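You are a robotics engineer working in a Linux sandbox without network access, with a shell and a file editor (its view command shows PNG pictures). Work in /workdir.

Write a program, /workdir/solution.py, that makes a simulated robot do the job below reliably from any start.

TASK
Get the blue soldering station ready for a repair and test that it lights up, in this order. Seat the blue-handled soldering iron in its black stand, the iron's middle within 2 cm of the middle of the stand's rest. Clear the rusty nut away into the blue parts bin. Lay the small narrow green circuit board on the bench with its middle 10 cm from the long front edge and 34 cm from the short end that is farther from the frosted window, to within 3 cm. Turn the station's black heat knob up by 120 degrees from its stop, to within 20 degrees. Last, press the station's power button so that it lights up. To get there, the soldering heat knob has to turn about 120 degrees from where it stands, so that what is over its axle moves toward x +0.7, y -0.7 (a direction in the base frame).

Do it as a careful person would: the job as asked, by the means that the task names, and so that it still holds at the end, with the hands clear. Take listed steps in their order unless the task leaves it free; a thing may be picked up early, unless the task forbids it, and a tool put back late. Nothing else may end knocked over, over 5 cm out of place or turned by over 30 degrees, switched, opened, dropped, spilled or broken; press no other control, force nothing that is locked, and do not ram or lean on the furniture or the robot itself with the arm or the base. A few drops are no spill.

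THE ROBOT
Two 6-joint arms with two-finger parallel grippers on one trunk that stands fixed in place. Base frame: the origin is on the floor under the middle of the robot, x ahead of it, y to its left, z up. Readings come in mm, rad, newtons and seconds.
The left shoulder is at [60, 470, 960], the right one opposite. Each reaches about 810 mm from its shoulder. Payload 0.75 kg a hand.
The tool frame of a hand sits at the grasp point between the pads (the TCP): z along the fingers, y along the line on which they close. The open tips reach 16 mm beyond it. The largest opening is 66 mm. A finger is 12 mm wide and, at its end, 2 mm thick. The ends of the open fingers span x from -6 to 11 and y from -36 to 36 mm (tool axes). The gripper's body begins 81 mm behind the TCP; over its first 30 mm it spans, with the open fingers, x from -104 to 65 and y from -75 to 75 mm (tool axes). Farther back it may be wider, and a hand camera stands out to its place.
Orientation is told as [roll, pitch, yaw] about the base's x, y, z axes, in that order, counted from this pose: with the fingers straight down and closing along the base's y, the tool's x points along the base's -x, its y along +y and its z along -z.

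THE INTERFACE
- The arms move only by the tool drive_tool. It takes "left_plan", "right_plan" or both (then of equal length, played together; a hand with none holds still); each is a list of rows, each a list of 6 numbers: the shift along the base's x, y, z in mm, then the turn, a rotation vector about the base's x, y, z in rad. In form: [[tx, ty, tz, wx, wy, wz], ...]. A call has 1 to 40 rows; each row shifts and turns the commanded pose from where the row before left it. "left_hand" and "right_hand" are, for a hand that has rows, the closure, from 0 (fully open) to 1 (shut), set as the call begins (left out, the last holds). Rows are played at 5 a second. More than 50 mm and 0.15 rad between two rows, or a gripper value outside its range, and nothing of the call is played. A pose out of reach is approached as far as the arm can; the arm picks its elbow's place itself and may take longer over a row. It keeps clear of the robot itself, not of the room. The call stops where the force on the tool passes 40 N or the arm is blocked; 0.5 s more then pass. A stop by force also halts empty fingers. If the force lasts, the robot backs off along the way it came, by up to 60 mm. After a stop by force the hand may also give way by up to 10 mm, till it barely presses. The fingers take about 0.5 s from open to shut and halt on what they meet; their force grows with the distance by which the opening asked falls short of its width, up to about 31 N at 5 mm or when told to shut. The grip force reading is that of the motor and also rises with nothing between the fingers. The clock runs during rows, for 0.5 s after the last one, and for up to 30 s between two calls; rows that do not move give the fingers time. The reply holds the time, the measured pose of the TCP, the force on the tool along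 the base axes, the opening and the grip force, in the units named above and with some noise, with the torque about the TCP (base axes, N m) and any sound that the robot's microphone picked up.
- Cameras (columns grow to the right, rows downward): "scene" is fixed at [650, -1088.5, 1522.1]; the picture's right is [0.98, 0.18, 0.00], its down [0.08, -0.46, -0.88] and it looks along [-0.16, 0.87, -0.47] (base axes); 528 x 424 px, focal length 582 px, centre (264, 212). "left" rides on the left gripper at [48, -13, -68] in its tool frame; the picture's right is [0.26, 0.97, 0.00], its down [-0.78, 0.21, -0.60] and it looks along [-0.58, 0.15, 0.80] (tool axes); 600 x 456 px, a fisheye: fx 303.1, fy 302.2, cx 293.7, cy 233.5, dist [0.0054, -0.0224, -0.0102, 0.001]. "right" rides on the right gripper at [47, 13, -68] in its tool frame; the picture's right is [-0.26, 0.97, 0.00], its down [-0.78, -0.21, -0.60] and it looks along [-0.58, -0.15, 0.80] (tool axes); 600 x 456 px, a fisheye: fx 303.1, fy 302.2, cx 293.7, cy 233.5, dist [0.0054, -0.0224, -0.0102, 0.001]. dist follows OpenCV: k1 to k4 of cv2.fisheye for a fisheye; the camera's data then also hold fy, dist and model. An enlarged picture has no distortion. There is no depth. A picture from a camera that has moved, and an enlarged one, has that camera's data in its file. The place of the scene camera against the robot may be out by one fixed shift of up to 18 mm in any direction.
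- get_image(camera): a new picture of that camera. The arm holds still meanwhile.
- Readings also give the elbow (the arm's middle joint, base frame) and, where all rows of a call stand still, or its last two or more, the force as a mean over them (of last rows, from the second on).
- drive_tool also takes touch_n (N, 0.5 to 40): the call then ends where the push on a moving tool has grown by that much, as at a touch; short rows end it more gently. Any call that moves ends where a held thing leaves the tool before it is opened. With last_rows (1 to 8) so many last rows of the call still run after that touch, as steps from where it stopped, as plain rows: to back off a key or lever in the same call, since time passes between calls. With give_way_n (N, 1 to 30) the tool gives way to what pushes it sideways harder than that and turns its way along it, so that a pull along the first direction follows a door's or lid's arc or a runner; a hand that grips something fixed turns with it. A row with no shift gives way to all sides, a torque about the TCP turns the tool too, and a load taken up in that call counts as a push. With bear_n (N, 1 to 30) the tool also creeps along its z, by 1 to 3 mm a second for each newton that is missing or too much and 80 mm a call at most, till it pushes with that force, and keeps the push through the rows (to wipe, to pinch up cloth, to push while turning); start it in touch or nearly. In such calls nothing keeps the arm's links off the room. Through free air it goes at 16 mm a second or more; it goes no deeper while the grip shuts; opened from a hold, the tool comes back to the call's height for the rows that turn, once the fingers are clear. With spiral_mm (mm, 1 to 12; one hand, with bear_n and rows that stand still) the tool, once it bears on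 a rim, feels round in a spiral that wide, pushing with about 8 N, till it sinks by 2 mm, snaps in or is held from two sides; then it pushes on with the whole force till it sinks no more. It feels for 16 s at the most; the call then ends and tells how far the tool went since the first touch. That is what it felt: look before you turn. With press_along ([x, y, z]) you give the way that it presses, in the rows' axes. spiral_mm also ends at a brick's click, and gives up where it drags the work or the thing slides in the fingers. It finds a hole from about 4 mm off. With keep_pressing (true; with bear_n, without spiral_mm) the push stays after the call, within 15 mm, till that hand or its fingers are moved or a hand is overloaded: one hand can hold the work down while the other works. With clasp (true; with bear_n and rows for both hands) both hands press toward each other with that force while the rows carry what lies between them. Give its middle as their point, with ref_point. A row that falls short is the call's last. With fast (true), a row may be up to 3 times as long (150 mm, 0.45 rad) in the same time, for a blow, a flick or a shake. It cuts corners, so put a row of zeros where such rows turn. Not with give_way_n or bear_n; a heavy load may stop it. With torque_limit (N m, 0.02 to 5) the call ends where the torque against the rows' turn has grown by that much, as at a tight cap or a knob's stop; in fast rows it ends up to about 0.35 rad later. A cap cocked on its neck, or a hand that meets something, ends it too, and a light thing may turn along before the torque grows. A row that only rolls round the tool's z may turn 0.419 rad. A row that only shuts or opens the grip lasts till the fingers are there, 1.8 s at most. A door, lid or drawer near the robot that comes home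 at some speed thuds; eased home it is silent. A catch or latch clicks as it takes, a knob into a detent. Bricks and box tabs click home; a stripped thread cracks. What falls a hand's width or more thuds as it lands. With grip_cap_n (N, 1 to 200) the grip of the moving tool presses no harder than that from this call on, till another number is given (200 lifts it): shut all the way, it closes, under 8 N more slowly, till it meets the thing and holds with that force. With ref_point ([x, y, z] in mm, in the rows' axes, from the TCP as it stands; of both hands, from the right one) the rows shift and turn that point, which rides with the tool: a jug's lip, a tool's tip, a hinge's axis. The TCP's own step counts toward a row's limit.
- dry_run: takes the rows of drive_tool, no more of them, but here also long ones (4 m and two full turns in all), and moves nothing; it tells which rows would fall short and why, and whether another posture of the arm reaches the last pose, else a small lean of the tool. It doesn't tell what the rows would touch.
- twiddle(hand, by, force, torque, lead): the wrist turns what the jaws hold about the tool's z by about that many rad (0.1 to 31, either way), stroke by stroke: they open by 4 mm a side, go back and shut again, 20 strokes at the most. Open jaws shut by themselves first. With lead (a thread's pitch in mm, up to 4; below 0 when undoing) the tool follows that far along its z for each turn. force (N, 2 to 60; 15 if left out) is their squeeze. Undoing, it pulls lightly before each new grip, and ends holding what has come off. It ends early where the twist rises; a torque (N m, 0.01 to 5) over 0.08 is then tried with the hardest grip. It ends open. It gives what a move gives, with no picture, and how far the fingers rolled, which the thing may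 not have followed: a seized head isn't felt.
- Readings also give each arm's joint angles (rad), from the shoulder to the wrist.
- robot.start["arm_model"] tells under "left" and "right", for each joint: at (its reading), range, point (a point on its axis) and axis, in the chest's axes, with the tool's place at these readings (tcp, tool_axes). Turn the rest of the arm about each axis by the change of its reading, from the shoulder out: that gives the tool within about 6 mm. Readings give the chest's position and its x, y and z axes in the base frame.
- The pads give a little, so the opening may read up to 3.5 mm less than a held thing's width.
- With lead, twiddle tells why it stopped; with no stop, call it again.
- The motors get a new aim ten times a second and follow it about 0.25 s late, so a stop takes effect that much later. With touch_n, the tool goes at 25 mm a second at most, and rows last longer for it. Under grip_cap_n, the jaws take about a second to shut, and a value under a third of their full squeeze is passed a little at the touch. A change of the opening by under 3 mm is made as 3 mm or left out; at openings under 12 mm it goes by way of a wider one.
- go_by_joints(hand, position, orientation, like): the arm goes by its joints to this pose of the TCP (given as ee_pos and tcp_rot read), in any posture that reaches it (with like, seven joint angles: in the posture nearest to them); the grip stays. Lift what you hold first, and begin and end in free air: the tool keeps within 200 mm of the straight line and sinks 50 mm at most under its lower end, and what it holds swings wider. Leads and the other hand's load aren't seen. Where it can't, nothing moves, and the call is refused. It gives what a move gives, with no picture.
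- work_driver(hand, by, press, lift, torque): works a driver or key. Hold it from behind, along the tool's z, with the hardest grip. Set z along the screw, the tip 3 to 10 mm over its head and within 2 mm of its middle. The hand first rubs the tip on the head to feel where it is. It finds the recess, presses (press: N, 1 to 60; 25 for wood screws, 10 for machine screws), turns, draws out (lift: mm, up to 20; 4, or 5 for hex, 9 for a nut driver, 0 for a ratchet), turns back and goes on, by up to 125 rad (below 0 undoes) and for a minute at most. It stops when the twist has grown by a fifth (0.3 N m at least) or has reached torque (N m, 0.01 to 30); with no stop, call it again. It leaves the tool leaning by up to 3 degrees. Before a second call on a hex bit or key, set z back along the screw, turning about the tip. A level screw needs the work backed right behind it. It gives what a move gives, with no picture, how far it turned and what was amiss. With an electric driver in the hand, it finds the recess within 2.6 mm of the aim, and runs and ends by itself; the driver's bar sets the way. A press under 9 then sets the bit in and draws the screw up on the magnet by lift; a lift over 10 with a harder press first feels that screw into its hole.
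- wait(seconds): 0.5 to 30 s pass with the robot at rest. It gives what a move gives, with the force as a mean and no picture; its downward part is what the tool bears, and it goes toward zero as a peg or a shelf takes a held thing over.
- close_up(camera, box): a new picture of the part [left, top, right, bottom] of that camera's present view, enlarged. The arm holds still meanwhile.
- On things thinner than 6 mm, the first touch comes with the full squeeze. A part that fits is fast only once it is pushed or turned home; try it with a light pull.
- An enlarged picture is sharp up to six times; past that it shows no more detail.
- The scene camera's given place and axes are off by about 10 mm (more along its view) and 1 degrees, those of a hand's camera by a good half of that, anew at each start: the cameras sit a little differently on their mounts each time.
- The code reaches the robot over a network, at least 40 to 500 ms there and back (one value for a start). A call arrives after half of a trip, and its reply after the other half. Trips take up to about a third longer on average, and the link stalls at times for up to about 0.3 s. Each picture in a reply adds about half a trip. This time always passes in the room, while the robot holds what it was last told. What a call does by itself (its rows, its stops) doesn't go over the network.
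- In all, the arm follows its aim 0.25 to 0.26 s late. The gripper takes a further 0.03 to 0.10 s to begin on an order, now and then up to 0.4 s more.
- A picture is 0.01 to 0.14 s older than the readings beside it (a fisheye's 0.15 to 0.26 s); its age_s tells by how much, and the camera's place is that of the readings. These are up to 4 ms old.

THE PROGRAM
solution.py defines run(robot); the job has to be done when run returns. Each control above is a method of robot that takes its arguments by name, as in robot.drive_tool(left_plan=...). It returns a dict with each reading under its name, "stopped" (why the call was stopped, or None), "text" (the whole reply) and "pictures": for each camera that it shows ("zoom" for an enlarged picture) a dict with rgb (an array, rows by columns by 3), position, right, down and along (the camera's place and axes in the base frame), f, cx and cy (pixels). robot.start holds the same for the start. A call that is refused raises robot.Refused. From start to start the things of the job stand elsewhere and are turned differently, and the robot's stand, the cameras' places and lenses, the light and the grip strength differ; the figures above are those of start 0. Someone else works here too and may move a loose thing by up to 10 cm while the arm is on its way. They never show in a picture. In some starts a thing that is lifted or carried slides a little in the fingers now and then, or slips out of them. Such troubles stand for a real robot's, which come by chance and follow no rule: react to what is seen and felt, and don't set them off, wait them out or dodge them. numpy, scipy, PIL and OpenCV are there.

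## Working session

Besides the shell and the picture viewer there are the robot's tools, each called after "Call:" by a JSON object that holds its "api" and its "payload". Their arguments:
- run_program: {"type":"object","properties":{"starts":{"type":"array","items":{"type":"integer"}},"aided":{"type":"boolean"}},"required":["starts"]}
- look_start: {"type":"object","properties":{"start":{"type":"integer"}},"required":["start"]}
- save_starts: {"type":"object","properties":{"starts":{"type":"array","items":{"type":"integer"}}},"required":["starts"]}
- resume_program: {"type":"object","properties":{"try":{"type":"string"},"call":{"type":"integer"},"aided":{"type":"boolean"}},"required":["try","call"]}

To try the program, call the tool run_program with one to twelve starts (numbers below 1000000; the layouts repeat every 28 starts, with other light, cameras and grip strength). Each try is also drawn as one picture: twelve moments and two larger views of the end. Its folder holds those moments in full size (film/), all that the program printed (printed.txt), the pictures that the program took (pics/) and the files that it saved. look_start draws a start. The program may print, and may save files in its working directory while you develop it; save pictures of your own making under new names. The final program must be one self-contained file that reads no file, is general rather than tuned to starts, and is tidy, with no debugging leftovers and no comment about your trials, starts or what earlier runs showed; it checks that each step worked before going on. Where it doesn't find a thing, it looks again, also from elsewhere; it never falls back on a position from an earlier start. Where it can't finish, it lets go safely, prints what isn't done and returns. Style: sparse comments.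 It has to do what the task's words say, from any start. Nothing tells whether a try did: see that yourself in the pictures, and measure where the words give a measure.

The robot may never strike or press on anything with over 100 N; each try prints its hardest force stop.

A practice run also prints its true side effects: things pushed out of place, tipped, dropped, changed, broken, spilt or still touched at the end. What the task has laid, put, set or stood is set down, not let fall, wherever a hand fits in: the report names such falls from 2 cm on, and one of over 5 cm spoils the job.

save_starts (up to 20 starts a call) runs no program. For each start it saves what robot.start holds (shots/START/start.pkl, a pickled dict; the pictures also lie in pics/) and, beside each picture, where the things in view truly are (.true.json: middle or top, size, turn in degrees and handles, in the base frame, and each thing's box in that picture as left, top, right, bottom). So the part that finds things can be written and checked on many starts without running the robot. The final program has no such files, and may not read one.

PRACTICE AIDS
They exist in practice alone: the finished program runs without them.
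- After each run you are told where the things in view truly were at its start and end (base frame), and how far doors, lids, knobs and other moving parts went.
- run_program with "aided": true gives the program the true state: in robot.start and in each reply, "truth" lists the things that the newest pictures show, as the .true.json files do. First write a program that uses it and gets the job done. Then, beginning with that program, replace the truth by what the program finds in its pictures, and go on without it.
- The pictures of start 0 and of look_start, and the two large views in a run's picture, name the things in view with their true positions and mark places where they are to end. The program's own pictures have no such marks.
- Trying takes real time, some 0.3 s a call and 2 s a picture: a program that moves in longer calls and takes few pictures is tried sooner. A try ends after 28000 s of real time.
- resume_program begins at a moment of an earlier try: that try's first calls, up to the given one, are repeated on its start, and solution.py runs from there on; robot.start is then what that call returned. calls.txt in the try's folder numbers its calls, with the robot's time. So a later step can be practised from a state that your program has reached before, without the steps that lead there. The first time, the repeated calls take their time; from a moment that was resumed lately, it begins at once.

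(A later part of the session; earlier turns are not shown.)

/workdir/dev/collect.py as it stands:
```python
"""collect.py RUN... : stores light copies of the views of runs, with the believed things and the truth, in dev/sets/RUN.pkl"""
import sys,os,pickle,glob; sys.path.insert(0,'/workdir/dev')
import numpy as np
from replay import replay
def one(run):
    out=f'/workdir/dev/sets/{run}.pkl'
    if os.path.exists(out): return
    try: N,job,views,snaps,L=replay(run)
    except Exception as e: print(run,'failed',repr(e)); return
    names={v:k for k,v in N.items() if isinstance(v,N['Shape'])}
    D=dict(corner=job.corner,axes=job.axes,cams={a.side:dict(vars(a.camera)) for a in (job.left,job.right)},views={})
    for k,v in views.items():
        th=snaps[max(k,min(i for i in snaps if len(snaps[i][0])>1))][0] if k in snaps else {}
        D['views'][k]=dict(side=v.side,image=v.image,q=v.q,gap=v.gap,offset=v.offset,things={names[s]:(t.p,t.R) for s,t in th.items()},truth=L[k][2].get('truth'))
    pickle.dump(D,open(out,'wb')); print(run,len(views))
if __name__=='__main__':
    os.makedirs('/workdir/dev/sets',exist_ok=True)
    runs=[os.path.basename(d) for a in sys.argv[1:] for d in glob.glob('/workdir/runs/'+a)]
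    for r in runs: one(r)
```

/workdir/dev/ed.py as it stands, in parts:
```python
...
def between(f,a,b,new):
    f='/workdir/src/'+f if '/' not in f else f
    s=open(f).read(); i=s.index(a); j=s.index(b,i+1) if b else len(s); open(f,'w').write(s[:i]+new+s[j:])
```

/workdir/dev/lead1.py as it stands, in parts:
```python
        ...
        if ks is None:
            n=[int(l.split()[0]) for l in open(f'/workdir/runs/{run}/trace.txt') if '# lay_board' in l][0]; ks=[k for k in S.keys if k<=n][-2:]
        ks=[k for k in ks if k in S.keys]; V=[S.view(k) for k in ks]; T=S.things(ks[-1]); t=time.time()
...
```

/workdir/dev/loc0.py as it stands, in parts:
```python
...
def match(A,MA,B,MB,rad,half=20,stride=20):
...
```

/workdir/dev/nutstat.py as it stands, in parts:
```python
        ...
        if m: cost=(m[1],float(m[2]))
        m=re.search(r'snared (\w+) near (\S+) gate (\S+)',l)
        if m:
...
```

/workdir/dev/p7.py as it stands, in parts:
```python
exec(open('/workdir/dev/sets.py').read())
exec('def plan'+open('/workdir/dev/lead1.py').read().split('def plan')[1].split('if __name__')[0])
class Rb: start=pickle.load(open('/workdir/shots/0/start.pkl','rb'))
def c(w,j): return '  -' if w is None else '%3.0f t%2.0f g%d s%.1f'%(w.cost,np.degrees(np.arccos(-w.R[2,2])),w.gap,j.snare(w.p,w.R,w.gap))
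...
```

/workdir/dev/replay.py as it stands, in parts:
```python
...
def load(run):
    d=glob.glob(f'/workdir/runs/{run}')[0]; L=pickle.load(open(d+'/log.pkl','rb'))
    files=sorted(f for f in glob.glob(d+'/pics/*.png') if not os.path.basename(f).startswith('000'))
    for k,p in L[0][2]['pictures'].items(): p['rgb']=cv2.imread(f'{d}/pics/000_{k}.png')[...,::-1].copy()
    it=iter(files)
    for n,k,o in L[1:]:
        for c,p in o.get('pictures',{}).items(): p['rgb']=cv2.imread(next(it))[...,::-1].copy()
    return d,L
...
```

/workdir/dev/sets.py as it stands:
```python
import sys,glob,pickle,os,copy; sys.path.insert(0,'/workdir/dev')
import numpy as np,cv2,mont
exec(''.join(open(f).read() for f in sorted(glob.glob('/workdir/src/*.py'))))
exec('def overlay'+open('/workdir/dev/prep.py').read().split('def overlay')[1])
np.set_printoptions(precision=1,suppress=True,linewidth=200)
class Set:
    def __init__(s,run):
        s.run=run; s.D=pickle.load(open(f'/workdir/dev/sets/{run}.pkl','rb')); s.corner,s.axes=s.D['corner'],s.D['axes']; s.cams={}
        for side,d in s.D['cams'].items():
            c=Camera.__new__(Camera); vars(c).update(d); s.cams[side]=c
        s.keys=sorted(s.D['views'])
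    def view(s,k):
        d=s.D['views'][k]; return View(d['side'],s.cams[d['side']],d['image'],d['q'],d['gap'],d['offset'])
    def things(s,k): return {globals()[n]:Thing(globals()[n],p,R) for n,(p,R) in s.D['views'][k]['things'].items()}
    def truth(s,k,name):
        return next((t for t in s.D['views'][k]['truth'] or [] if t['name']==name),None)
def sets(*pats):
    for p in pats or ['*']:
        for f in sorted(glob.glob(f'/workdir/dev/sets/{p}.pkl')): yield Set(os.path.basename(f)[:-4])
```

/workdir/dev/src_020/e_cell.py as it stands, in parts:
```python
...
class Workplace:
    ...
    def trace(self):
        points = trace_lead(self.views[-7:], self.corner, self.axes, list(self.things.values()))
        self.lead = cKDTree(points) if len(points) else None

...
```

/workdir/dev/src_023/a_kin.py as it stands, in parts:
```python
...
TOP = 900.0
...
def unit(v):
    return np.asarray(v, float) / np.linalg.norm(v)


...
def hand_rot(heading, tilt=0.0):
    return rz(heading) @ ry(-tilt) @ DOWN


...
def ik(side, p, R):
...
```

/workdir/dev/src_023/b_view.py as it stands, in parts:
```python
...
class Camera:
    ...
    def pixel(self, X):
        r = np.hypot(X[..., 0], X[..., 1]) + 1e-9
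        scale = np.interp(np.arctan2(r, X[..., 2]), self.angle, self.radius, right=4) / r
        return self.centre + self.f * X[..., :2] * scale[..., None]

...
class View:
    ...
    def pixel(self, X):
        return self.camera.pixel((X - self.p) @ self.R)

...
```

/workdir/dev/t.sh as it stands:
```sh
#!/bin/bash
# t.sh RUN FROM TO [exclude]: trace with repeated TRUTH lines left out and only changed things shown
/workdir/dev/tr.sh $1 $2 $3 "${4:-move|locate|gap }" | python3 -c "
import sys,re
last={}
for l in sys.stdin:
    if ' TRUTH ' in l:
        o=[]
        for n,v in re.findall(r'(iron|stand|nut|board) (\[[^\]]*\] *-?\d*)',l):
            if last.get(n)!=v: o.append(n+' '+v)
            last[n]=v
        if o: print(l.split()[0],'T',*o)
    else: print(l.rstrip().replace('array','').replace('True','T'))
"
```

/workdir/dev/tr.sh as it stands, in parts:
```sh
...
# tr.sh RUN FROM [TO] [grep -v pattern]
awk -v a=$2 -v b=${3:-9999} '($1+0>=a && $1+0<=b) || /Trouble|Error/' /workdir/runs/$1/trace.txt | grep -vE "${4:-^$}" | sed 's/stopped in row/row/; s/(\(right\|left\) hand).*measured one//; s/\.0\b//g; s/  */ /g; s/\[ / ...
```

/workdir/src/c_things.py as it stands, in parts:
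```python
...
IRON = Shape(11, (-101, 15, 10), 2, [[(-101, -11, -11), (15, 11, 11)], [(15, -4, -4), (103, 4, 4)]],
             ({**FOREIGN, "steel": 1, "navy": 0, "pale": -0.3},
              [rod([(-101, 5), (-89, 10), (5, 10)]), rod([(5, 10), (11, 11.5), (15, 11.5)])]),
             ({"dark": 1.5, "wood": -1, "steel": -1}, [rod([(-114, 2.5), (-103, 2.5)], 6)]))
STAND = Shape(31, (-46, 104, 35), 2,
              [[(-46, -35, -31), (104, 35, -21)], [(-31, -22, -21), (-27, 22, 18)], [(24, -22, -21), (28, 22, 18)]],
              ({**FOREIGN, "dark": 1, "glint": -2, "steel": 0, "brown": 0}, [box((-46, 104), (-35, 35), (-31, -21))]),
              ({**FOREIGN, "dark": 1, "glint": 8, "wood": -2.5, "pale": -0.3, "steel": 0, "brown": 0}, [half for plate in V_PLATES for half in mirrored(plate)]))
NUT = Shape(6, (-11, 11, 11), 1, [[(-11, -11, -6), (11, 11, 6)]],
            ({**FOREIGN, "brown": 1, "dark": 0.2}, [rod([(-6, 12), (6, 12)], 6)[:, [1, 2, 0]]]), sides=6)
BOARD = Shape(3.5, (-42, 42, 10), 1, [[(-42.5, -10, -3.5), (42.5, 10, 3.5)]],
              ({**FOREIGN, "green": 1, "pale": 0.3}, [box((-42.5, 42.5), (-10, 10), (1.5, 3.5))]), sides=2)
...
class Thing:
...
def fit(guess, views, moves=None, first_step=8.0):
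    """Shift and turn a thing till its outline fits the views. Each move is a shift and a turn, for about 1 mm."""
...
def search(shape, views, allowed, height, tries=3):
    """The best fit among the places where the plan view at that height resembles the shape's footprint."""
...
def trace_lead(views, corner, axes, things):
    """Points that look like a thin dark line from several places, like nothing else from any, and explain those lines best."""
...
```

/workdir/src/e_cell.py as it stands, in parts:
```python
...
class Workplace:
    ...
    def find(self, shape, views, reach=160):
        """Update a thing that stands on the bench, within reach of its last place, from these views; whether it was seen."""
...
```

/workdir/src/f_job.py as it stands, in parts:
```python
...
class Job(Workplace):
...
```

```bash
cd /workdir; cat src/b_view.py
```

```text
# ---------------------------------------------------------------- cameras

# Cross-sections of a finger in the tool frame: z, x from, x to, y from, y to (y counted from the pad).
FINGER = np.array([[16, -0.4, 9.5, 0, 1.5], [-32, -17, 18.5, 4.2, 23.4], [-52, -27, 27.5, 6, 26], [-70, -27, 27, 7.5, 26]])
FINGERTIP = np.array([[15.1, 14.5, -14], [9.5, 0.2, 16], [-0.4, 0, 16], [-10.6, 2.6, -14]])
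MAP_ORIGIN, MAP_SIZE = np.array([120.0, -620.0]), (800, 900)


def blur(image, sigma):
    return cv2.GaussianBlur(np.asarray(image, np.float32), (0, 0), sigma)


def morph(mask, op, size):
    kernel = cv2.getStructuringElement(cv2.MORPH_ELLIPSE, (size, size))
    return cv2.morphologyEx(mask.astype(np.uint8), op, kernel) > 0


def wire(corners, n=5):
    """Points along all lines between the corners, since a fisheye bends them."""
    return np.concatenate([np.linspace(a, b, n) for a, b in itertools.combinations(np.asarray(corners, float), 2)])


class Camera:
    """A hand's fisheye: its lens, its place on the hand and the colour in which it sees the bench."""

    def __init__(self, picture, tool):
        self.f = np.array([picture["f"], picture["fy"]])
        self.centre = np.array([picture["cx"], picture["cy"]])
        self.angle = np.linspace(0, 1.45, 300)
        self.radius = self.angle * np.polyval([*picture["dist"][::-1], 1], self.angle**2)
        height, width = picture["rgb"].shape[:2]
        grid = np.dstack(np.meshgrid(np.arange(width), np.arange(height)))
        self.disc = np.linalg.norm((grid - self.centre) / self.f, axis=2) < 1.02
        axes = Rotation.from_matrix(np.c_[picture["right"], picture["down"], picture["along"]]).as_matrix()
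        self.p, self.R = tool[1].T @ (picture["position"] - tool[0]), tool[1].T @ axes
        self.tint = None

    def pixel(self, X):
        r = np.hypot(X[..., 0], X[..., 1]) + 1e-9
        scale = np.interp(np.arctan2(r, X[..., 2]), self.angle, self.radius, right=4) / r
        return self.centre + self.f * X[..., :2] * scale[..., None]

    def ray(self, pixel):
        xy = (pixel - self.centre) / self.f
        r = np.linalg.norm(xy, axis=-1, keepdims=True) + 1e-9
        angle = np.interp(r, self.radius, self.angle)
        return np.concatenate([np.sin(angle) * xy / r, np.cos(angle)], -1)

    def calibrate(self, images, gap):
        """Fit the mount to the open fingers, the only thing that is dark in all the images."""
        light = np.max([blur(image.max(2), 0.7) for image in images], 0)
        level = (np.percentile(light[100:330, 100:500], 10) + np.median(light[100:200, 200:400])) / 2
        dark = np.zeros(light.shape, np.uint8)
        dark[40:330, 60:540] = morph(light < level, cv2.MORPH_OPEN, 3)[40:330, 60:540]
        contours = sorted(cv2.findContours(dark, cv2.RETR_EXTERNAL, cv2.CHAIN_APPROX_NONE)[0], key=cv2.contourArea)[-2:]
        tips = []
        for contour, s in zip(sorted((c[:, 0] for c in contours), key=lambda c: c[:, 0].mean()), (-1, 1)):
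            apex = contour[np.argmax(contour @ [-s, -0.9])]
            model = (FINGERTIP + [0, gap / 2, 0]) * [1, s, 1]
            model = np.array([np.interp(np.linspace(0, 3, 10), range(4), axis) for axis in model.T]).T
            tips.append((contour[np.linalg.norm(contour - apex, axis=1) < 62], model))

        def mount(x):
            return self.p + x[:3], Rotation.from_rotvec(x[3:] / 100).as_matrix() @ self.R

        def misfit(x):
            p, R = mount(x)
            out = []
            for seen, model in tips:
                line = self.pixel((model - p) @ R)
                step, off = np.diff(line, axis=0), seen[:, None] - line[:-1]
                off = off - np.clip((off * step).sum(-1) / (step**2).sum(-1), 0, 1)[..., None] * step
                signed = np.linalg.norm(off, axis=-1) * np.sign(off[..., 0] * step[:, 1] - off[..., 1] * step[:, 0])
                out.append(signed[np.arange(len(seen)), np.abs(signed).argmin(1)])
            return np.concatenate(out + [x[:3] * 0.6, x[3:] * 3])

        fit = least_squares(misfit, least_squares(misfit, np.zeros(6)).x, loss="soft_l1")
        if len(tips) < 2 or np.median(np.abs(fit.fun)) > 1:
            return False
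        self.p, self.R = mount(fit.x)
        return True

    def learn_tint(self, images):
        rgb = np.concatenate([blur(image, 1.5)[self.disc][::7] for image in images]) + 2
        rgb = rgb[rgb[:, 1] > 0.6 * np.percentile(rgb[:, 1], 90)]
        chroma = np.log(rgb[:, [0, 2]] / rgb[:, [1]])
        warmth = chroma[:, 0] - chroma[:, 1]
        self.tint = np.median(chroma[warmth > np.percentile(warmth, 75)], 0)
        for _ in range(5):
            self.tint = np.median(chroma[np.linalg.norm(chroma - self.tint, axis=1) < 0.08], 0)

    def fingers(self, gap):
        mask = np.zeros(self.disc.shape, np.uint8)
        for s, k in itertools.product((-1, 1), range(len(FINGER) - 1)):
            corners = [(x, s * (gap / 2 + y), c[0]) for c in FINGER[k:k + 2] for x in c[1:3] for y in c[3:5]]
            outline = cv2.convexHull(self.pixel((wire(corners) - self.p) @ self.R).astype(np.int32))
            cv2.fillConvexPoly(mask, outline, 1)
        return morph(mask, cv2.MORPH_DILATE, 9)


def offset_doubt(side, q, angle, shift):
    """Covariance of joint offsets that turn the hand by about that angle, yet shift the TCP only that far."""
    J = np.array([(fk(side, q + e)[0] - fk(side, q)[0]) / 1e-5 for e in np.eye(6) * 1e-5]).T
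    return np.linalg.inv(np.eye(6) / angle**2 + J.T @ J / shift**2)


class View:
    """A picture with its colours told relative to the bench's wood, and the pose it was taken from."""

    def __init__(self, side, camera, image, q, gap, offset):
        self.side, self.camera, self.image, self.q, self.gap = side, camera, image, q, gap
        rgb = blur(image, 0.8) + 2
        self.red, self.blue = np.moveaxis(np.log(rgb[..., [0, 2]] / rgb[..., [1]]) - camera.tint, 2, 0).astype(np.float32)
        woody = (np.abs(blur(self.red, 1.5)) < 0.09) & (np.abs(blur(self.blue, 1.5)) < 0.11) & camera.disc
        fingers = camera.fingers(gap)
        sample = rgb[..., 1][woody & ~fingers]
        self.light = np.log(rgb[..., 1] / (np.median(sample) if len(sample) > 2000 else 150))
        self.wood = woody & (self.light > -0.6)
        self.seen = camera.disc & ~(fingers & ~morph(self.wood, cv2.MORPH_OPEN, 5))
        self.colours = colours(self)
        self.place(offset)

    def pose(self, offset):
        p, R = fk(self.side, self.q + offset)
        return p + R @ self.camera.p, R @ self.camera.R

    def place(self, offset):
        self.offset = offset
        self.p, self.R = self.pose(offset)

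    def pixel(self, X):
        return self.camera.pixel((X - self.p) @ self.R)

    def sample(self, image, X):
        """Values of the image where the points X appear; zero outside the picture."""
        px = np.rint(self.pixel(X)).astype(int)
        x, y = px[..., 0], px[..., 1]
        inside = (x >= 0) & (y >= 0) & (x < image.shape[1]) & (y < image.shape[0])
        return image[y * inside, x * inside] * inside

    def grain(self):
        """The wood's grain seen from above at 1 mm a pixel, and how well each pixel is seen."""
        axes = [MAP_ORIGIN[i] + np.arange(1.5, MAP_SIZE[i], 4) for i in (0, 1)]
        X = np.dstack(np.meshgrid(*axes, [TOP]))
        px = cv2.resize(self.pixel(X).astype(np.float32), MAP_SIZE)
        footprint = ((X - self.p) ** 2).sum(-1) / (self.p[2] - TOP) / self.camera.f[0]
        footprint = cv2.resize(footprint.astype(np.float32), MAP_SIZE)
        thin = self.light < cv2.morphologyEx(self.light, cv2.MORPH_CLOSE, np.ones((7, 7))) - 0.35
        clean = morph(self.wood & self.seen & ~thin, cv2.MORPH_ERODE, 7).astype(np.uint8)
        mask = (cv2.remap(clean, px, None, cv2.INTER_NEAREST) * (footprint < 3)).astype(np.float32)
        flat = cv2.remap(self.light, px, None, cv2.INTER_LINEAR) * mask
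        fine, coarse = (blur(flat, s) / (blur(mask, s) + 1e-4) for s in (1, 4))
        return np.clip((fine - coarse) * mask, -0.05, 0.05), mask / np.maximum(footprint, 0.7) ** 2


def match_grain(first, second, reach, half=20):
    """Patches of the first grain found again in the second: places in both, and the weight of the match."""
    shared = cv2.blur(((first[1] > 0) & (second[1] > 0)).astype(np.float32), (2 * half + 1,) * 2)
    m, found = half + reach + 1, []
    for y, x in np.argwhere(shared[m:-m:half, m:-m:half] > 0.55) * half + m:
        score = cv2.matchTemplate(second[0][y - m:y + m + 1, x - m:x + m + 1],
                                  first[0][y - half:y + half + 1, x - half:x + half + 1], cv2.TM_CCOEFF_NORMED)
        _, best, _, (i, j) = cv2.minMaxLoc(score[1:-1, 1:-1])
        n = score[j:j + 3, i:i + 3].astype(float)
        twist = (n[2, 2] + n[0, 0] - n[0, 2] - n[2, 0]) / 4
        sharp = -np.array([[n[1, 2] + n[1, 0] - 2 * best, twist], [twist, n[2, 1] + n[0, 1] - 2 * best]])
        if best > 0.4 and n.max() <= best and np.linalg.det(sharp) > 1e-5:
            shift = np.clip(np.linalg.solve(sharp, [n[1, 2] - n[1, 0], n[2, 1] - n[0, 1]]) / 2, -1, 1) + [i - reach, j - reach]
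            weight = np.linalg.cholesky(sharp * 6 / (1.05 - best)).T
            found.append([*(MAP_ORIGIN + [x, y]), *(MAP_ORIGIN + [x, y] + shift), *weight.ravel()])
    found = np.reshape(found, (-1, 8))
    return found[:, :2], found[:, 2:4], found[:, 4:].reshape(-1, 2, 2)


def align(views, cov, reaches, bench=None):
    """Find the joint offsets at which the views' grain agrees, with each other or with the bench's map.

    Returns their covariance and the share of patches that agree."""
    prior = np.concatenate([view.offset for view in views])
    x, info = prior.copy(), np.linalg.inv(cov)

    def rays(view, xy):
        return (np.c_[xy, np.full(len(xy), TOP)] - view.p) @ view.R

    def land(pose, ray):
        ray = ray @ pose[1].T
        return pose[0][:2] + ray[:, :2] * (TOP - pose[0][2]) / ray[:, 2:]

    def misfit(x):
        poses = [view.pose(offset) for view, offset in zip(views, x.reshape(-1, 6))]
        out = []
        for a, b, ray_a, ray_b, weight in links:
            gap = land(poses[a], ray_a) - (land(poses[b], ray_b) if b is not None else ray_b)
            scale = np.mean([(views[k].p[2] - TOP) / (poses[k][0][2] - TOP) for k in (a, b) if k is not None])
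            out.append(np.einsum("nij,nj->ni", weight, gap) * scale)
        return np.concatenate(out)

    for reach in reaches:
        grains, links = [view.grain() for view in views], []
        for a, view in enumerate(views):
            for b in [None] if bench else range(a):
                here, there, weight = match_grain(grains[a], bench or grains[b], reach)
                links.append((a, b, rays(view, here), there if bench else rays(views[b], there), weight))
        if sum(len(link[2]) for link in links) < 8:
            return cov, 0.0
        for spread in np.geomspace(reach / 2, max(reach / 12, 0.8), 8):
            r = misfit(x)
            J = np.array([(misfit(x + e) - r).ravel() / 1e-5 for e in np.eye(len(x)) * 1e-5]).T
            trust = np.repeat(1 / (1 + (r**2).sum(1) / spread**2) ** 2, 2) / spread**2
            H = J.T @ (J * trust[:, None]) + info
            x = x - np.linalg.solve(H, J.T @ (trust * r.ravel()) + info @ (x - prior))
        for view, offset in zip(views, x.reshape(-1, 6)):
            view.place(offset)
    return np.linalg.inv(H), np.mean(np.linalg.norm(misfit(x), axis=1) < 1.2)


def merge_grain(views):
    grains = [view.grain() for view in views]
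    weight = sum(w for _, w in grains)
    return sum(g * w for g, w in grains) / (weight + 1e-6), weight
```

```bash
cd /workdir; cat dev/replay.py | head -60; (time python3 dev/collect.py 024_start33 024_start61) 2>&1 | tail -6; python3 dev/p7.py 024:33:108:147 024:61:84 2>&1 | tail; dev/t.sh 024_start61 84 175 'locate|find (stand|cboard)|move R' | cut -c1-200 | head -70
```

```text
"""Offline replay of a run with the sources given (default: the run's own solution.py). Keeps a snapshot per picture."""
import sys,glob,pickle,re,os,copy,time; sys.path.insert(0,'/workdir/dev')
import numpy as np, cv2, mont
class End(Exception): pass
def load(run):
    d=glob.glob(f'/workdir/runs/{run}')[0]; L=pickle.load(open(d+'/log.pkl','rb'))
    files=sorted(f for f in glob.glob(d+'/pics/*.png') if not os.path.basename(f).startswith('000'))
    for k,p in L[0][2]['pictures'].items(): p['rgb']=cv2.imread(f'{d}/pics/000_{k}.png')[...,::-1].copy()
    it=iter(files)
    for n,k,o in L[1:]:
        for c,p in o.get('pictures',{}).items(): p['rgb']=cv2.imread(next(it))[...,::-1].copy()
    return d,L
class Fake:
    class Refused(Exception): pass
    def __init__(s,L,stop=None): s.L=L; s.i=0; s.start=L[0][2]; s.stop=min(stop or len(L),len(L)); s.before=lambda i:None
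    def __getattr__(s,name):
        def call(**k):
            s.before(s.i); s.i+=1
            if s.i>=s.stop or s.L[s.i][0]!=name: raise End(s.i)
            if 'refused' in s.L[s.i][2]: raise s.Refused(s.L[s.i][2]['refused'])
            return s.L[s.i][2]
        return call
def replay(run,stop=None,src=None):
    d,L=load(run); code=open(d+'/solution.py').read().split('# ===== practice')[0] if src is None else ''.join(open(f).read() for f in sorted(glob.glob('/workdir/src/*.py')))
    full=open(d+'/solution.py').read()
    if '\ndef _run(' in full: code+='\n_Done=KeyError\n_n=_say=lambda *a:0\ndef run('+full.split('\ndef _run(')[1]
    N={}; exec(code,N); exec('def overlay'+open('/workdir/dev/prep.py').read().split('def overlay')[1],N)
    R=Fake(L,stop); jobs=[]; snaps={}; init=N['Job'].__init__
    def i2(s,r): init(s,r); jobs.append(s)
    N['Job'].__init__=i2
    vinit=N['View'].__init__; views={}
    def v2(s,*a,**k):
        vinit(s,*a,**k)
        for i in range(R.i,0,-1):
            if any(p['rgb'] is s.image for p in L[i][2].get('pictures',{}).values()): views[i]=s; break
    N['View'].__init__=v2
    def before(i):
        j=jobs[0]; th=dict(j.things)
        for a in (j.left,j.right):
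            if a.load is not None: p,Rr=a.pose; th[a.load.shape]=N['Thing'](a.load.shape,p+Rr@a.load.p,Rr@a.load.R)
        snaps[i]=(th,None if j.lead is None else np.array(j.lead.data),{a.side:(a.q.copy(),a.gap) for a in (j.left,j.right)})
    R.before=before
    try: N['run'](R)
    except End: pass
    except N['Trouble'] as e: print('Trouble',e)
    before(R.i)
    return N,jobs[0],views,snaps,L
if __name__=='__main__':
    # replay.py RUN [first last] : overlays
    a=[int(x) for x in sys.argv[2:]] or [12,999]
    N,job,views,snaps,L=replay(sys.argv[1],stop=None if a[-1]>900 else max(a)+2)
    keys=[k for k in sorted(views) if (a[0]<=k<=a[1] if len(a)==2 else k in a)][:12]; ims=[]
    for k in keys:
        th,lead,_=snaps[max(k,min(i for i in snaps if len(snaps[i][0])>1))]; im=N['overlay'](views[k],list(th.values()))
        if lead is not None and os.environ.get('LEAD'):
            for p in views[k].pixel(lead[::3]): cv2.circle(im,tuple(map(int,p)),1,(0,255,255),-1)
        ims.append(im)
    mont.mont(ims,min(3,len(ims)) if len(ims)<10 else 4,'/workdir/dev/a.png',float(os.environ.get('SC',0.85 if len(ims)<7 else 0.7)),keys)
Stopped: the nut could not be gripped. Not done: nut in the bin, circuit board in its place, heat knob turned up, station switched on.
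024_start61 76

real	2m9.115s
user	2m31.834s
sys	0m2.688s
024_start33 108 nut near -2 L  13 t33 g33 s0.0 R  13 t33 g39 s0.0 | board near 106   2 t 0 g44 s0.0
024_start33 147 nut near 8 L   2 t 8 g39 s0.0 R   4 t11 g46 s0.0 | board near 67   2 t 0 g44 s0.0
024_start61 84 nut near -2 L  16 t33 g33 s0.0 R  16 t33 g33 s0.0 | board near 105   2 t 0 g44 s0.0
84 T iron [385,-116,936] -145 stand [394,-109,931] -55 nut [449,27,906] -42 board [317,-91,903] 45
84 find bin T [100.1 379.2 62 ] yaw 91 q 0.95 seen 1.00 moved [0.5 0 0 ]
84 find iron T [132.2 90.2 35.6] yaw -100 q 0.89 seen 1.00 moved [1 0.3 0 ]
84 find nut T [77.2 234.9 6 ] yaw -27 q 0.55 seen 1.00 moved [0 0 0]
84 find cboard T [65.9 59.4 3.5] yaw 90 q 0.90 seen 1.00 moved [0 0.5 0 ]
84 iron_offset [-9.8 -1 4.6] strayed 0 ('q 0.89','dir',([-9.9,-0.2,-1 ]))
84 ##### uncover_board
84 ##### bin_nut
84 nut_way cost 16 gap 33 z [2.7 4.7 -8.4] x [6.3 5.7 5.2]
84 nut_way cost 16 gap 33 z [2.7 4.7 -8.4] x [6.3 5.7 5.2]
84 nut_way cost 16 gap 33 z [2.7 4.7 -8.4] x [6.3 5.7 5.2]
85 gap 33 -> 33 0
86 move R 25 at [349 -422 1145] err [-0.7 0.6 0.4] F [13 4 8] gap 65.8
88 move L 54 calls 2 at [421 14 953] err [0.5 -3.3 0.8] F [-3 6 4] gap 33
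89 find nut T [77.4 235 6 ] yaw 32 q 0.48 seen 1.00 moved [0.2 0.1 0 ]
90 move L 4 at [436 20 928] err [0.4 -1.5 -1.5] F [-11 19 -1] gap 33
91 move L 4 at [443 21 915] err [-1.2 -3.1 1.3] F [3 -13 13] gap 32.2
92 gap 0 -> 23 33
92 snared False near -2 gate 0.1
93 move L 6 at [426 17 950] err [6.8 2.9 -2.7] F [6 -2 -10] gap 23
93 bin_way cost 8.3 gap 32 z [5 1.6 -8.5] x [-8.7 0.7 -4.9]
94 STOP row 11 [[-1,5.5,-3.3],[-1.2,-0.3,-2.3]]
94 move L 46 at [429 26 1029] err [-180.2 -48.1 -51.8] F [-1 6 -3] gap 23 row 11
94 ##### set_down
96 move L 9 calls 2 at [381 -15 945] err [3.1 1.7 0.2] F [3 12 -6] gap 23
97 T iron [385,-118,937] -142 nut [390,-9,937] -56
98 move L 3 at [380 -17 929] err [2 -0.4 0.1] F [6 1 3] gap 23
99 move L 4 at [378 -17 916] err [0.5 -0.9 2.5] F [8 -3 7] gap 23
100 gap 36 -> 36 0
101 move L 6 at [328 -32 952] err [-11.9 -6.9 1.7] F [2 -2 -8] gap 36.2
102 gap 66 -> 66 0.2
104 move L 49 calls 2 at [488 133 1107] err [-10.9 -6 1.9] F [1 -2 -7] gap 66
105 T iron [385,-118,937] -141 nut [386,-10,906] -47
105 shows_nut False
106 gap 66 -> 66 0
107 move L 31 at [514 157 1103] err [-9.9 -6.7 -4.2] F [-12 9 -10] gap 66
108 shows_nut False
108 ##### review
108 ##### scan
109 gap 66 -> 65.8 0
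110 move L 28 at [338 416 1147] err [-11.9 -7.2 2.1] F [12 -3 6] gap 66
111 move R 14 at [359 -235 1096] err [1 1 -3.8] F [-13 -10 -9] gap 65.8
113 move R 12 at [236 -115 1096] err [1.1 -0 -4.3] F [-8 -16 -11] gap 65.8
115 move R 9 at [347 -98 1095] err [-0.3 0.6 -3.6] F [-15 -19 -14] gap 65.8
117 move R 10 at [440 -175 1144] err [0.3 -0.5 -2.8] F [-3 -1 -9] gap 65.8
119 move R 22 at [457 -121 1089] err [0.2 0.5 -7 ] F [-16 -15 -9] gap 65.8
121 move R 12 at [335 -14 1094] err [0.2 0.3 -2.4] F [15 26 12] gap 65.8
122 find bin T [90.1 392.4 62 ] yaw 88 q 0.94 seen 1.00 moved [-10 13.2 0 ]
122 find iron T [134.7 88.7 36.9] yaw -95 q 0.90 seen 1.00 moved [2.4 -1.6 1.3]
122 find nut T [60 163.9 6 ] yaw 205 q 0.76 seen 1.00 moved [-1 4.2 -1.5]
122 find cboard T [65.9 59.4 3.5] yaw 90 q 0.91 seen 1.00 moved [0 0 0]
122 iron_offset [-11.4 -3.3 5.9] strayed 1 ('q 0.90','dir',([-9.9,-0.9,-0.8]))
122 nut_way cost 1.5 gap 46 z [1.3 0.6 -9.9] x [9 4.2 1.4]
122 nut_way cost 1.2 gap 46 z [1.3 0.6 -9.9] x [9 4.2 1.4]
122 nut_way cost 1.5 gap 46 z [1.3 0.6 -9.9] x [9 4.2 1.4]
123 gap 46 -> 46 0
124 move R 25 at [351 -422 1142] err [0.6 0.6 -2.7] F [11 3 6] gap 65.8
127 move L 49 calls 3 at [377 -9 956] err [-4.3 -0.6 -2.4] F [-13 24 -6] gap 46
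128 find nut T [60 165 6] yaw 147 q 0.68 seen 1.00 moved [0 1.1 0 ]
131 move L 4 calls 3 at [384 -10 933] err [-1.3 -0.8 1.7] F [-14 24 -4] gap 46
133 move L 4 calls 2 at [384 -12 915] err [-3.9 -1.5 0.9] F [-8 14 0] gap 46
134 gap 0 -> 23.2 32.7
134 snared False near 7 gate 0
135 move L 6 at [378 -11 961] err [-1 -1.1 1.7] F [3 4 -11] gap 23.2
135 bin_way cost 4 gap 32 z [5.1 1.3 -8.5] x [-8.6 1.2 -4.9]
136 STOP row 11 [[-3.7,9.3,-5.5],[-0.9,-0.7,-1.9]]
137 STOP row 6 [[-0.7,3.5,-2.7],[-1.5,-1.4,-1.8]]
138 STOP row 8 [[0.2,3.3,-2.7],[-0.9,-0.8,-1.8]]
139 STOP row 6 [[-0.4,3.9,-2.1],[-0.9,-0.2,-2.6]]
142 move L 47 calls 7 at [602 98 1079] err [0 2.1 1.1] F [17 -16 5] gap 3.5
```

View /workdir/dev/a.png

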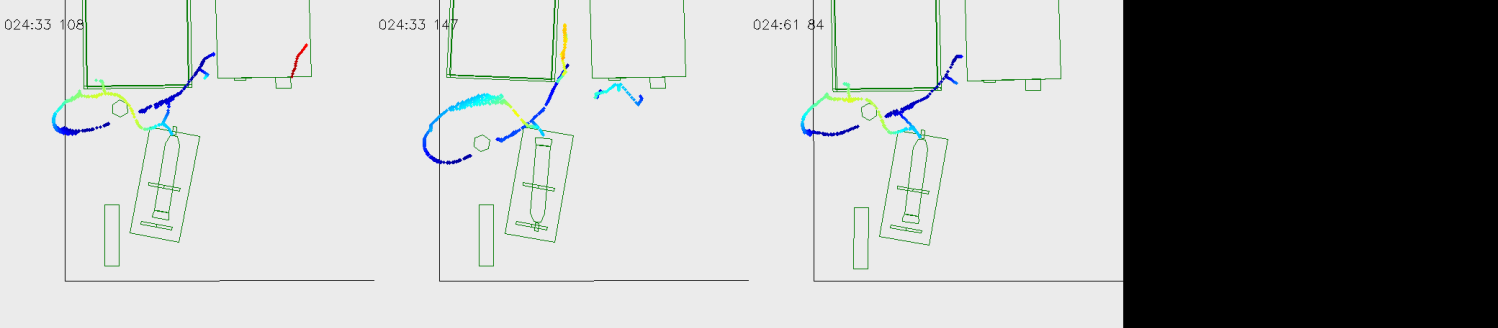

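```bash
cd /workdir; for r in 022_start12 022_start2 022_start8 023_start18 024_start65 021_start4 021_start13 021_start23 021_start6; do echo == $r; grep -A1 -E " STOP " runs/$r/trace.txt | grep -v '^--' | sed 's/stopped in row/row/; s/  */ /g' | cut -c1-130; done
```

```text
== 022_start12
126 STOP row 3 (left hand): the force on the tool passed its limit at 40 N (the readings are from after the stop); the commanded p
127 move left 2 calls 2 at [639. 109. 948.] err [ 0. 1.4 -0.7] F [ 19. -14. 4.] gap 32.0 
129 STOP row 4 (left hand): the force on the tool passed its limit at 40 N (the readings are from after the stop); the commanded p
131 STOP row 3 (left hand): the force on the tool passed its limit at 40 N (the readings are from after the stop); the commanded p
132 move left 5 calls 4 at [639. 107. 997.] err [0. 0. 3.6] F [-28. 18. -7.] gap 32.0 
== 022_start2
40 STOP row 6 (right hand): the held thing left the tool; the commanded pose is now the measured one [[0.6, 0.4, 0.9], [5.5, 4.7, 
40 move right 35 calls 1 at [ 357. -107. 981.] err [-248.7 241.6 33.2] F [6. 5. 4.] gap 0.0 row 6 (right hand): the held thing lef
137 STOP row 3 (right hand): the force on the tool passed its limit at 40 N (the readings are from after the stop); the commanded 
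139 move right 4 calls 4 at [ 607. -165. 941.] err [ 0.5 -0.5 2.1] F [-31. -13. -5.] gap 34.6 
142 STOP row 5 (right hand): the force on the tool passed its limit at 40 N (the readings are from after the stop); the commanded 
144 move right 23 calls 3 at [ 410. -145. 993.] err [-0.1 -0.2 -0.7] F [ 2. -0. -10.] gap 17.8 
192 STOP row 3 (left hand): the force on the tool passed its limit at 40 N (the readings are from after the stop); the commanded p
193 move left 4 calls 3 at [622. 80. 935.] err [-0.1 -0.2 -3.8] F [ 13. -12. 4.] gap 22.7 
200 STOP row 3 (left hand): the force on the tool passed its limit at 40 N (the readings are from after the stop); the commanded p
201 move left 4 calls 3 at [ 621. 81. 1075.] err [-0.3 -0.1 -3. ] F [12. -8. 7.] gap 32.8 
== 022_start8
66 STOP row 14 (right hand): the held thing left the tool; the commanded pose is now the measured one [[0.4, -0.6, 0.7], [6.7, 3.7
66 move right 29 calls 1 at [ 580. -238. 1008.] err [ 109.9 -190. 18.2] F [7. 4. 3.] gap 0.0 row 14 (right hand): the held thing l
122 STOP row 6 (left hand): the force on the tool passed its limit at 40 N (the readings are from after the stop); the commanded p
123 STOP row 4 (left hand): the force on the tool passed its limit at 40 N (the readings are from after the stop); the commanded p
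124 STOP row 4 (left hand): the force on the tool passed its limit at 40 N (the readings are from after the stop); the commanded p
125 STOP row 4 (left hand): the force on the tool passed its limit at 40 N (the readings are from after the stop); the commanded p
126 move left 4 calls 5 at [ 649. 167. 1041.] err [ 1.2 -2.1 1.8] F [ 8. -3. 4.] gap 22.4 
187 STOP row 4 (right hand): the force on the tool passed its limit at 40 N (the readings are from after the stop); the commanded 
188 STOP row 3 (right hand): the force on the tool passed its limit at 40 N (the readings are from after the stop); the commanded 
189 move right 7 calls 3 at [701. -46. 935.] err [-0.3 0.1 -0.4] F [-23. -8. 2.] gap 22.4 
212 STOP row 4 (right hand): the force on the tool passed its limit at 40 N (the readings are from after the stop); the commanded 
213 move right 11 calls 2 at [699. -47. 936.] err [ 0.2 -0.2 -0.8] F [-23. -10. -1.] gap 22.0 
== 023_start18
174 STOP row 3 (right hand): the force on the tool passed its limit at 40 N (the readings are from after the stop); the commanded 
176 move right 6 calls 3 at [668. -69. 961.] err [-0.2 0.4 0.6] F [ 2. 2. -9.] gap 34.3 
== 024_start65
163 STOP row 15 (right hand): the held thing left the tool; the commanded pose is now the measured one [[6.8, -0.5, 7.6], [15.8, 4
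163 move right 17 calls 1 at [ 562. -275. 948.] err [-0.9 -3.4 0.9] F [16. 5. 6.] gap 0.0 row 15 (right hand): the held thing left
== 021_start4
== 021_start13
== 021_start23
== 021_start6
```

```bash
cd /workdir; python3 - <<'E'
import sys; sys.path.insert(0,'dev')
from ed import *
between('c_things.py','def joined(X):','def trace_lead(','''def bridges(X):
    """Curves between the strands' ends that face each other; the lead does not show where it touches a dark thing."""
    ends, curves = [], [X[:0]]
    for point, near in zip(X, cKDTree(X).query_ball_point(X, 18)):
        rays = [unit(point - other) for other in X[near] if np.linalg.norm(point - other) > 7]
        if rays and np.linalg.norm(np.mean(rays, 0)) > 0.9 and all(np.linalg.norm(point - end) > 2 for end, _ in ends):
            ends.append((point, unit(np.mean(rays, 0))))
    t = np.linspace(0, 1, 13)[:, None]
    for (a, from_a), (b, from_b) in itertools.combinations(ends, 2):
        length = np.linalg.norm(b - a)
        if length < 60 and min(from_a @ (b - a), from_b @ (a - b)) > 0.6 * length:
            curves.append(a + t * t * (3 - 2 * t) * (b - a) + length * t * (1 - t) * ((1 - t) * from_a + t * from_b))
    return np.concatenate(curves)


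def joined(X):
    """The points that form long strands, with the short gaps between them filled."""
    links = minimum_spanning_tree(cKDTree(X).sparse_distance_matrix(cKDTree(X), 46)).tocoo()
    label = connected_components(links, directed=False)[1]
    long = np.isin(label, [k for k in np.unique(label) if np.linalg.norm(np.ptp(X[label == k], axis=0)) > 45])
    gaps = long[links.row] & (links.data > 8)
    return np.concatenate([X[long], bridges(X[long]), *np.linspace(X[links.row[gaps]], X[links.col[gaps]], 9)[1:-1]])


''')
E
time python3 dev/p7.py 024:33:108:147 024:61:84:122 023:5:33:64 023:9:33 2>&1 | tail; grep -n "iron_offset\|#####" runs/023_start9/trace.txt | cut -c1-50 | grep iron_off | awk '{printf "%s ",$1}'
```

```text
024_start33 108 nut near -2 L  41 t22 g33 s0.0 R  40 t25 g39 s0.2 | board near 106   2 t 0 g44 s0.0
024_start33 147 nut near -6 L  48 t 8 g46 s1.0 R  50 t16 g46 s1.0 | board near 67   2 t 0 g44 s0.0
024_start61 84 nut near -2 L  48 t22 g33 s0.1 R  46 t25 g39 s0.4 | board near 105   2 t 0 g44 s0.0
024_start61 122 nut near -0 L  15 t18 g39 s0.1 R  19 t 0 g39 s0.2 | board near 39   2 t 0 g44 s0.0
023_start5 33 nut near -0 L  27 t22 g33 s0.0 R  11 t25 g46 s0.0 | board near 3   2 t 0 g44 s0.0
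023_start5 64 nut near -3 L  43 t22 g33 s0.0 R  42 t25 g33 s0.3 | board near 107   2 t 0 g44 s0.0
023_start9 33 nut near -0 L  12 t18 g46 s0.0 R   5 t 0 g46 s0.0 | board near 74   0 t 0 g44 s0.0
97:58 154:89 199:111 248:138 293:162 338:188 383:213 428:237 472:263 517:287 
real	0m37.204s
user	0m50.269s
sys	0m0.709s
```

View /workdir/dev/a.png

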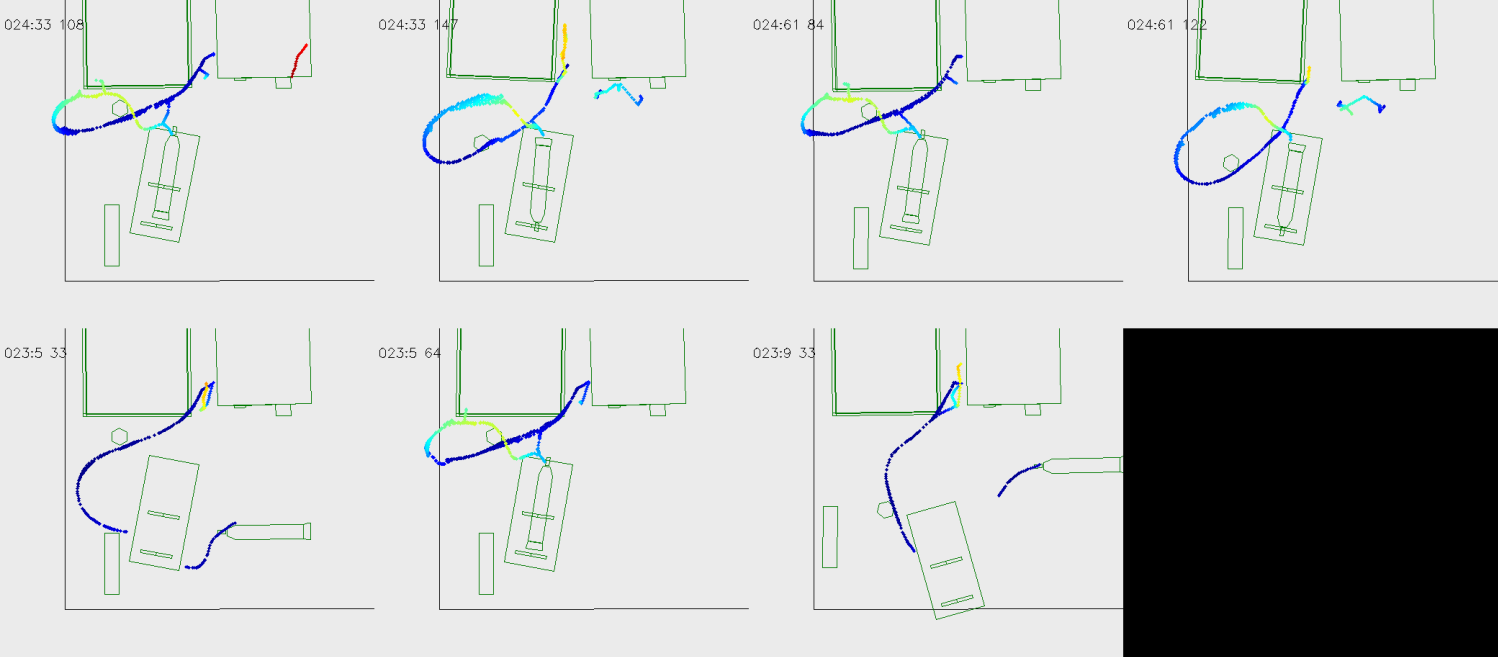

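```bash
cd /workdir; (python3 dev/collect.py 024_start9 024_start37 024_start65 024_start45 >/dev/null 2>&1 &  python3 dev/collect.py 022_start17 022_start3 023_start22 023_start24 > /dev/null 2>&1; wait); ls dev/sets | grep -E "02[2-4]"; cat > dev/close.py <<'E'
"""close.py RUN... : lead trace drawn on the close view before each grip of the nut/board that had the lead near"""
exec(open('/workdir/dev/sets.py').read())
import re
class Rb: start=pickle.load(open('/workdir/shots/0/start.pkl','rb'))
def cases(run,most=15):
    scan=None;pic=None
    for l in open(f'/workdir/runs/{run}/trace.txt'):
        m=re.match(r'(\d+) find bin',l)
        if m and re.match(r'(\d+) find bin True',l): maybe=int(m[1])
        m=re.match(r'(\d+) find (nut|circuit board) True',l)
        if m:
            if int(m[1])==maybe: scan=maybe
            else: pic=(int(m[1]),NUT if m[2]=='nut' else BOARD)
        m=re.search(r'snared (\w+) near (\S+) gate',l)
        if m and pic and float(m[2])<most: yield scan,*pic; pic=None
def setup(S,k):
    j=Job(Rb); j.corner,j.axes=S.corner,S.axes
    for a in (j.left,j.right): a.read=ik(a.side,np.array([350,-200 if a is j.right else 200,1100.]),hand_rot(0))
    ks=[x for x in S.keys if x<=k][-(13 if k<36 else 6):]; V=[S.view(x) for x in ks]; j.things=S.things(ks[-1])
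    for sh in (NUT,BOARD,STAND,IRON): j.find(sh,V)
    j.lead=cKDTree(trace_lead(V,S.corner,S.axes,list(j.things.values())))
    return j
if __name__=='__main__':
    out=[]
    for S in sets(*sys.argv[1:]):
        for scan,k,sh in cases(S.run):
            if k not in S.keys: continue
            j=setup(S,scan); out.append((S.run,scan,k,'NUT' if sh is NUT else 'BOARD',np.array(j.lead.data),{n:(t.p,t.R) for n,t in ((n,j.things[globals()[n]]) for n in ('NUT','BOARD','STAND','IRON','BIN','STATION'))}))
            print(out[-1][:4],flush=True)
    old=pickle.load(open('/workdir/dev/close.pkl','rb')) if os.path.exists('/workdir/dev/close.pkl') else []
    pickle.dump([o for o in old if o[0] not in {x[0] for x in out}]+out,open('/workdir/dev/close.pkl','wb'))
E
time python3 dev/close.py '02[2-4]*' | wc -l
```

```text
022_start17.pkl
022_start3.pkl
023_start21.pkl
023_start22.pkl
023_start24.pkl
023_start5.pkl
023_start9.pkl
024_start33.pkl
024_start37.pkl
024_start61.pkl
024_start65.pkl
024_start9.pkl
37
real	2m1.727s
user	2m56.316s
sys	0m2.313s
```

```bash
cd /workdir; ls -la dev/close.pkl; grep -n "def bridges" src/c_things.py; cat > dev/close2.py <<'E'
exec(open('/workdir/dev/sets.py').read())
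C=pickle.load(open('/workdir/dev/close.pkl','rb'))
ims=[];S=None
for run,scan,k,name,X,th in C:
    if name!=sys.argv[1]: continue
    if S is None or S.run!=run: S=Set(run)
    v=S.view(k); sh=globals()[name]; t=fit(Thing(sh,*th[name]),[v]); im=np.ascontiguousarray(v.image[...,::-1])
    im=np.clip((im/255.)**0.7*255,0,255).astype(np.uint8)
    near=X[np.linalg.norm((X-t.p)[:,:2],axis=1)<70]
    col=cv2.applyColorMap(np.clip((near[:,2]-TOP)*255/80,0,255).astype(np.uint8)[:,None],cv2.COLORMAP_JET)[:,0] if len(near) else []
    for p,c in zip(v.pixel(near),col): cv2.circle(im,tuple(map(int,p)),1,tuple(map(int,c)),-1)
    x,y=map(int,v.pixel(t.p)); im=cv2.copyMakeBorder(im,150,150,150,150,0)[y+50:y+250,x+45:x+255].copy()
    cv2.putText(im,f"{run.replace('start','')}:{k}",(2,12),0,0.42,(0,0,255),1); ims.append(im)
while len(ims)%7: ims.append(ims[0]*0)
cv2.imwrite('/workdir/dev/a.png',np.vstack([np.hstack(ims[i:i+7]) for i in range(0,len(ims),7)]))
print(len(ims))
E
python3 dev/close2.py NUT
```

```text
-rw-r--r-- 1 agent agent 524621 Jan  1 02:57 dev/close.pkl
311:def bridges(X):
35
```

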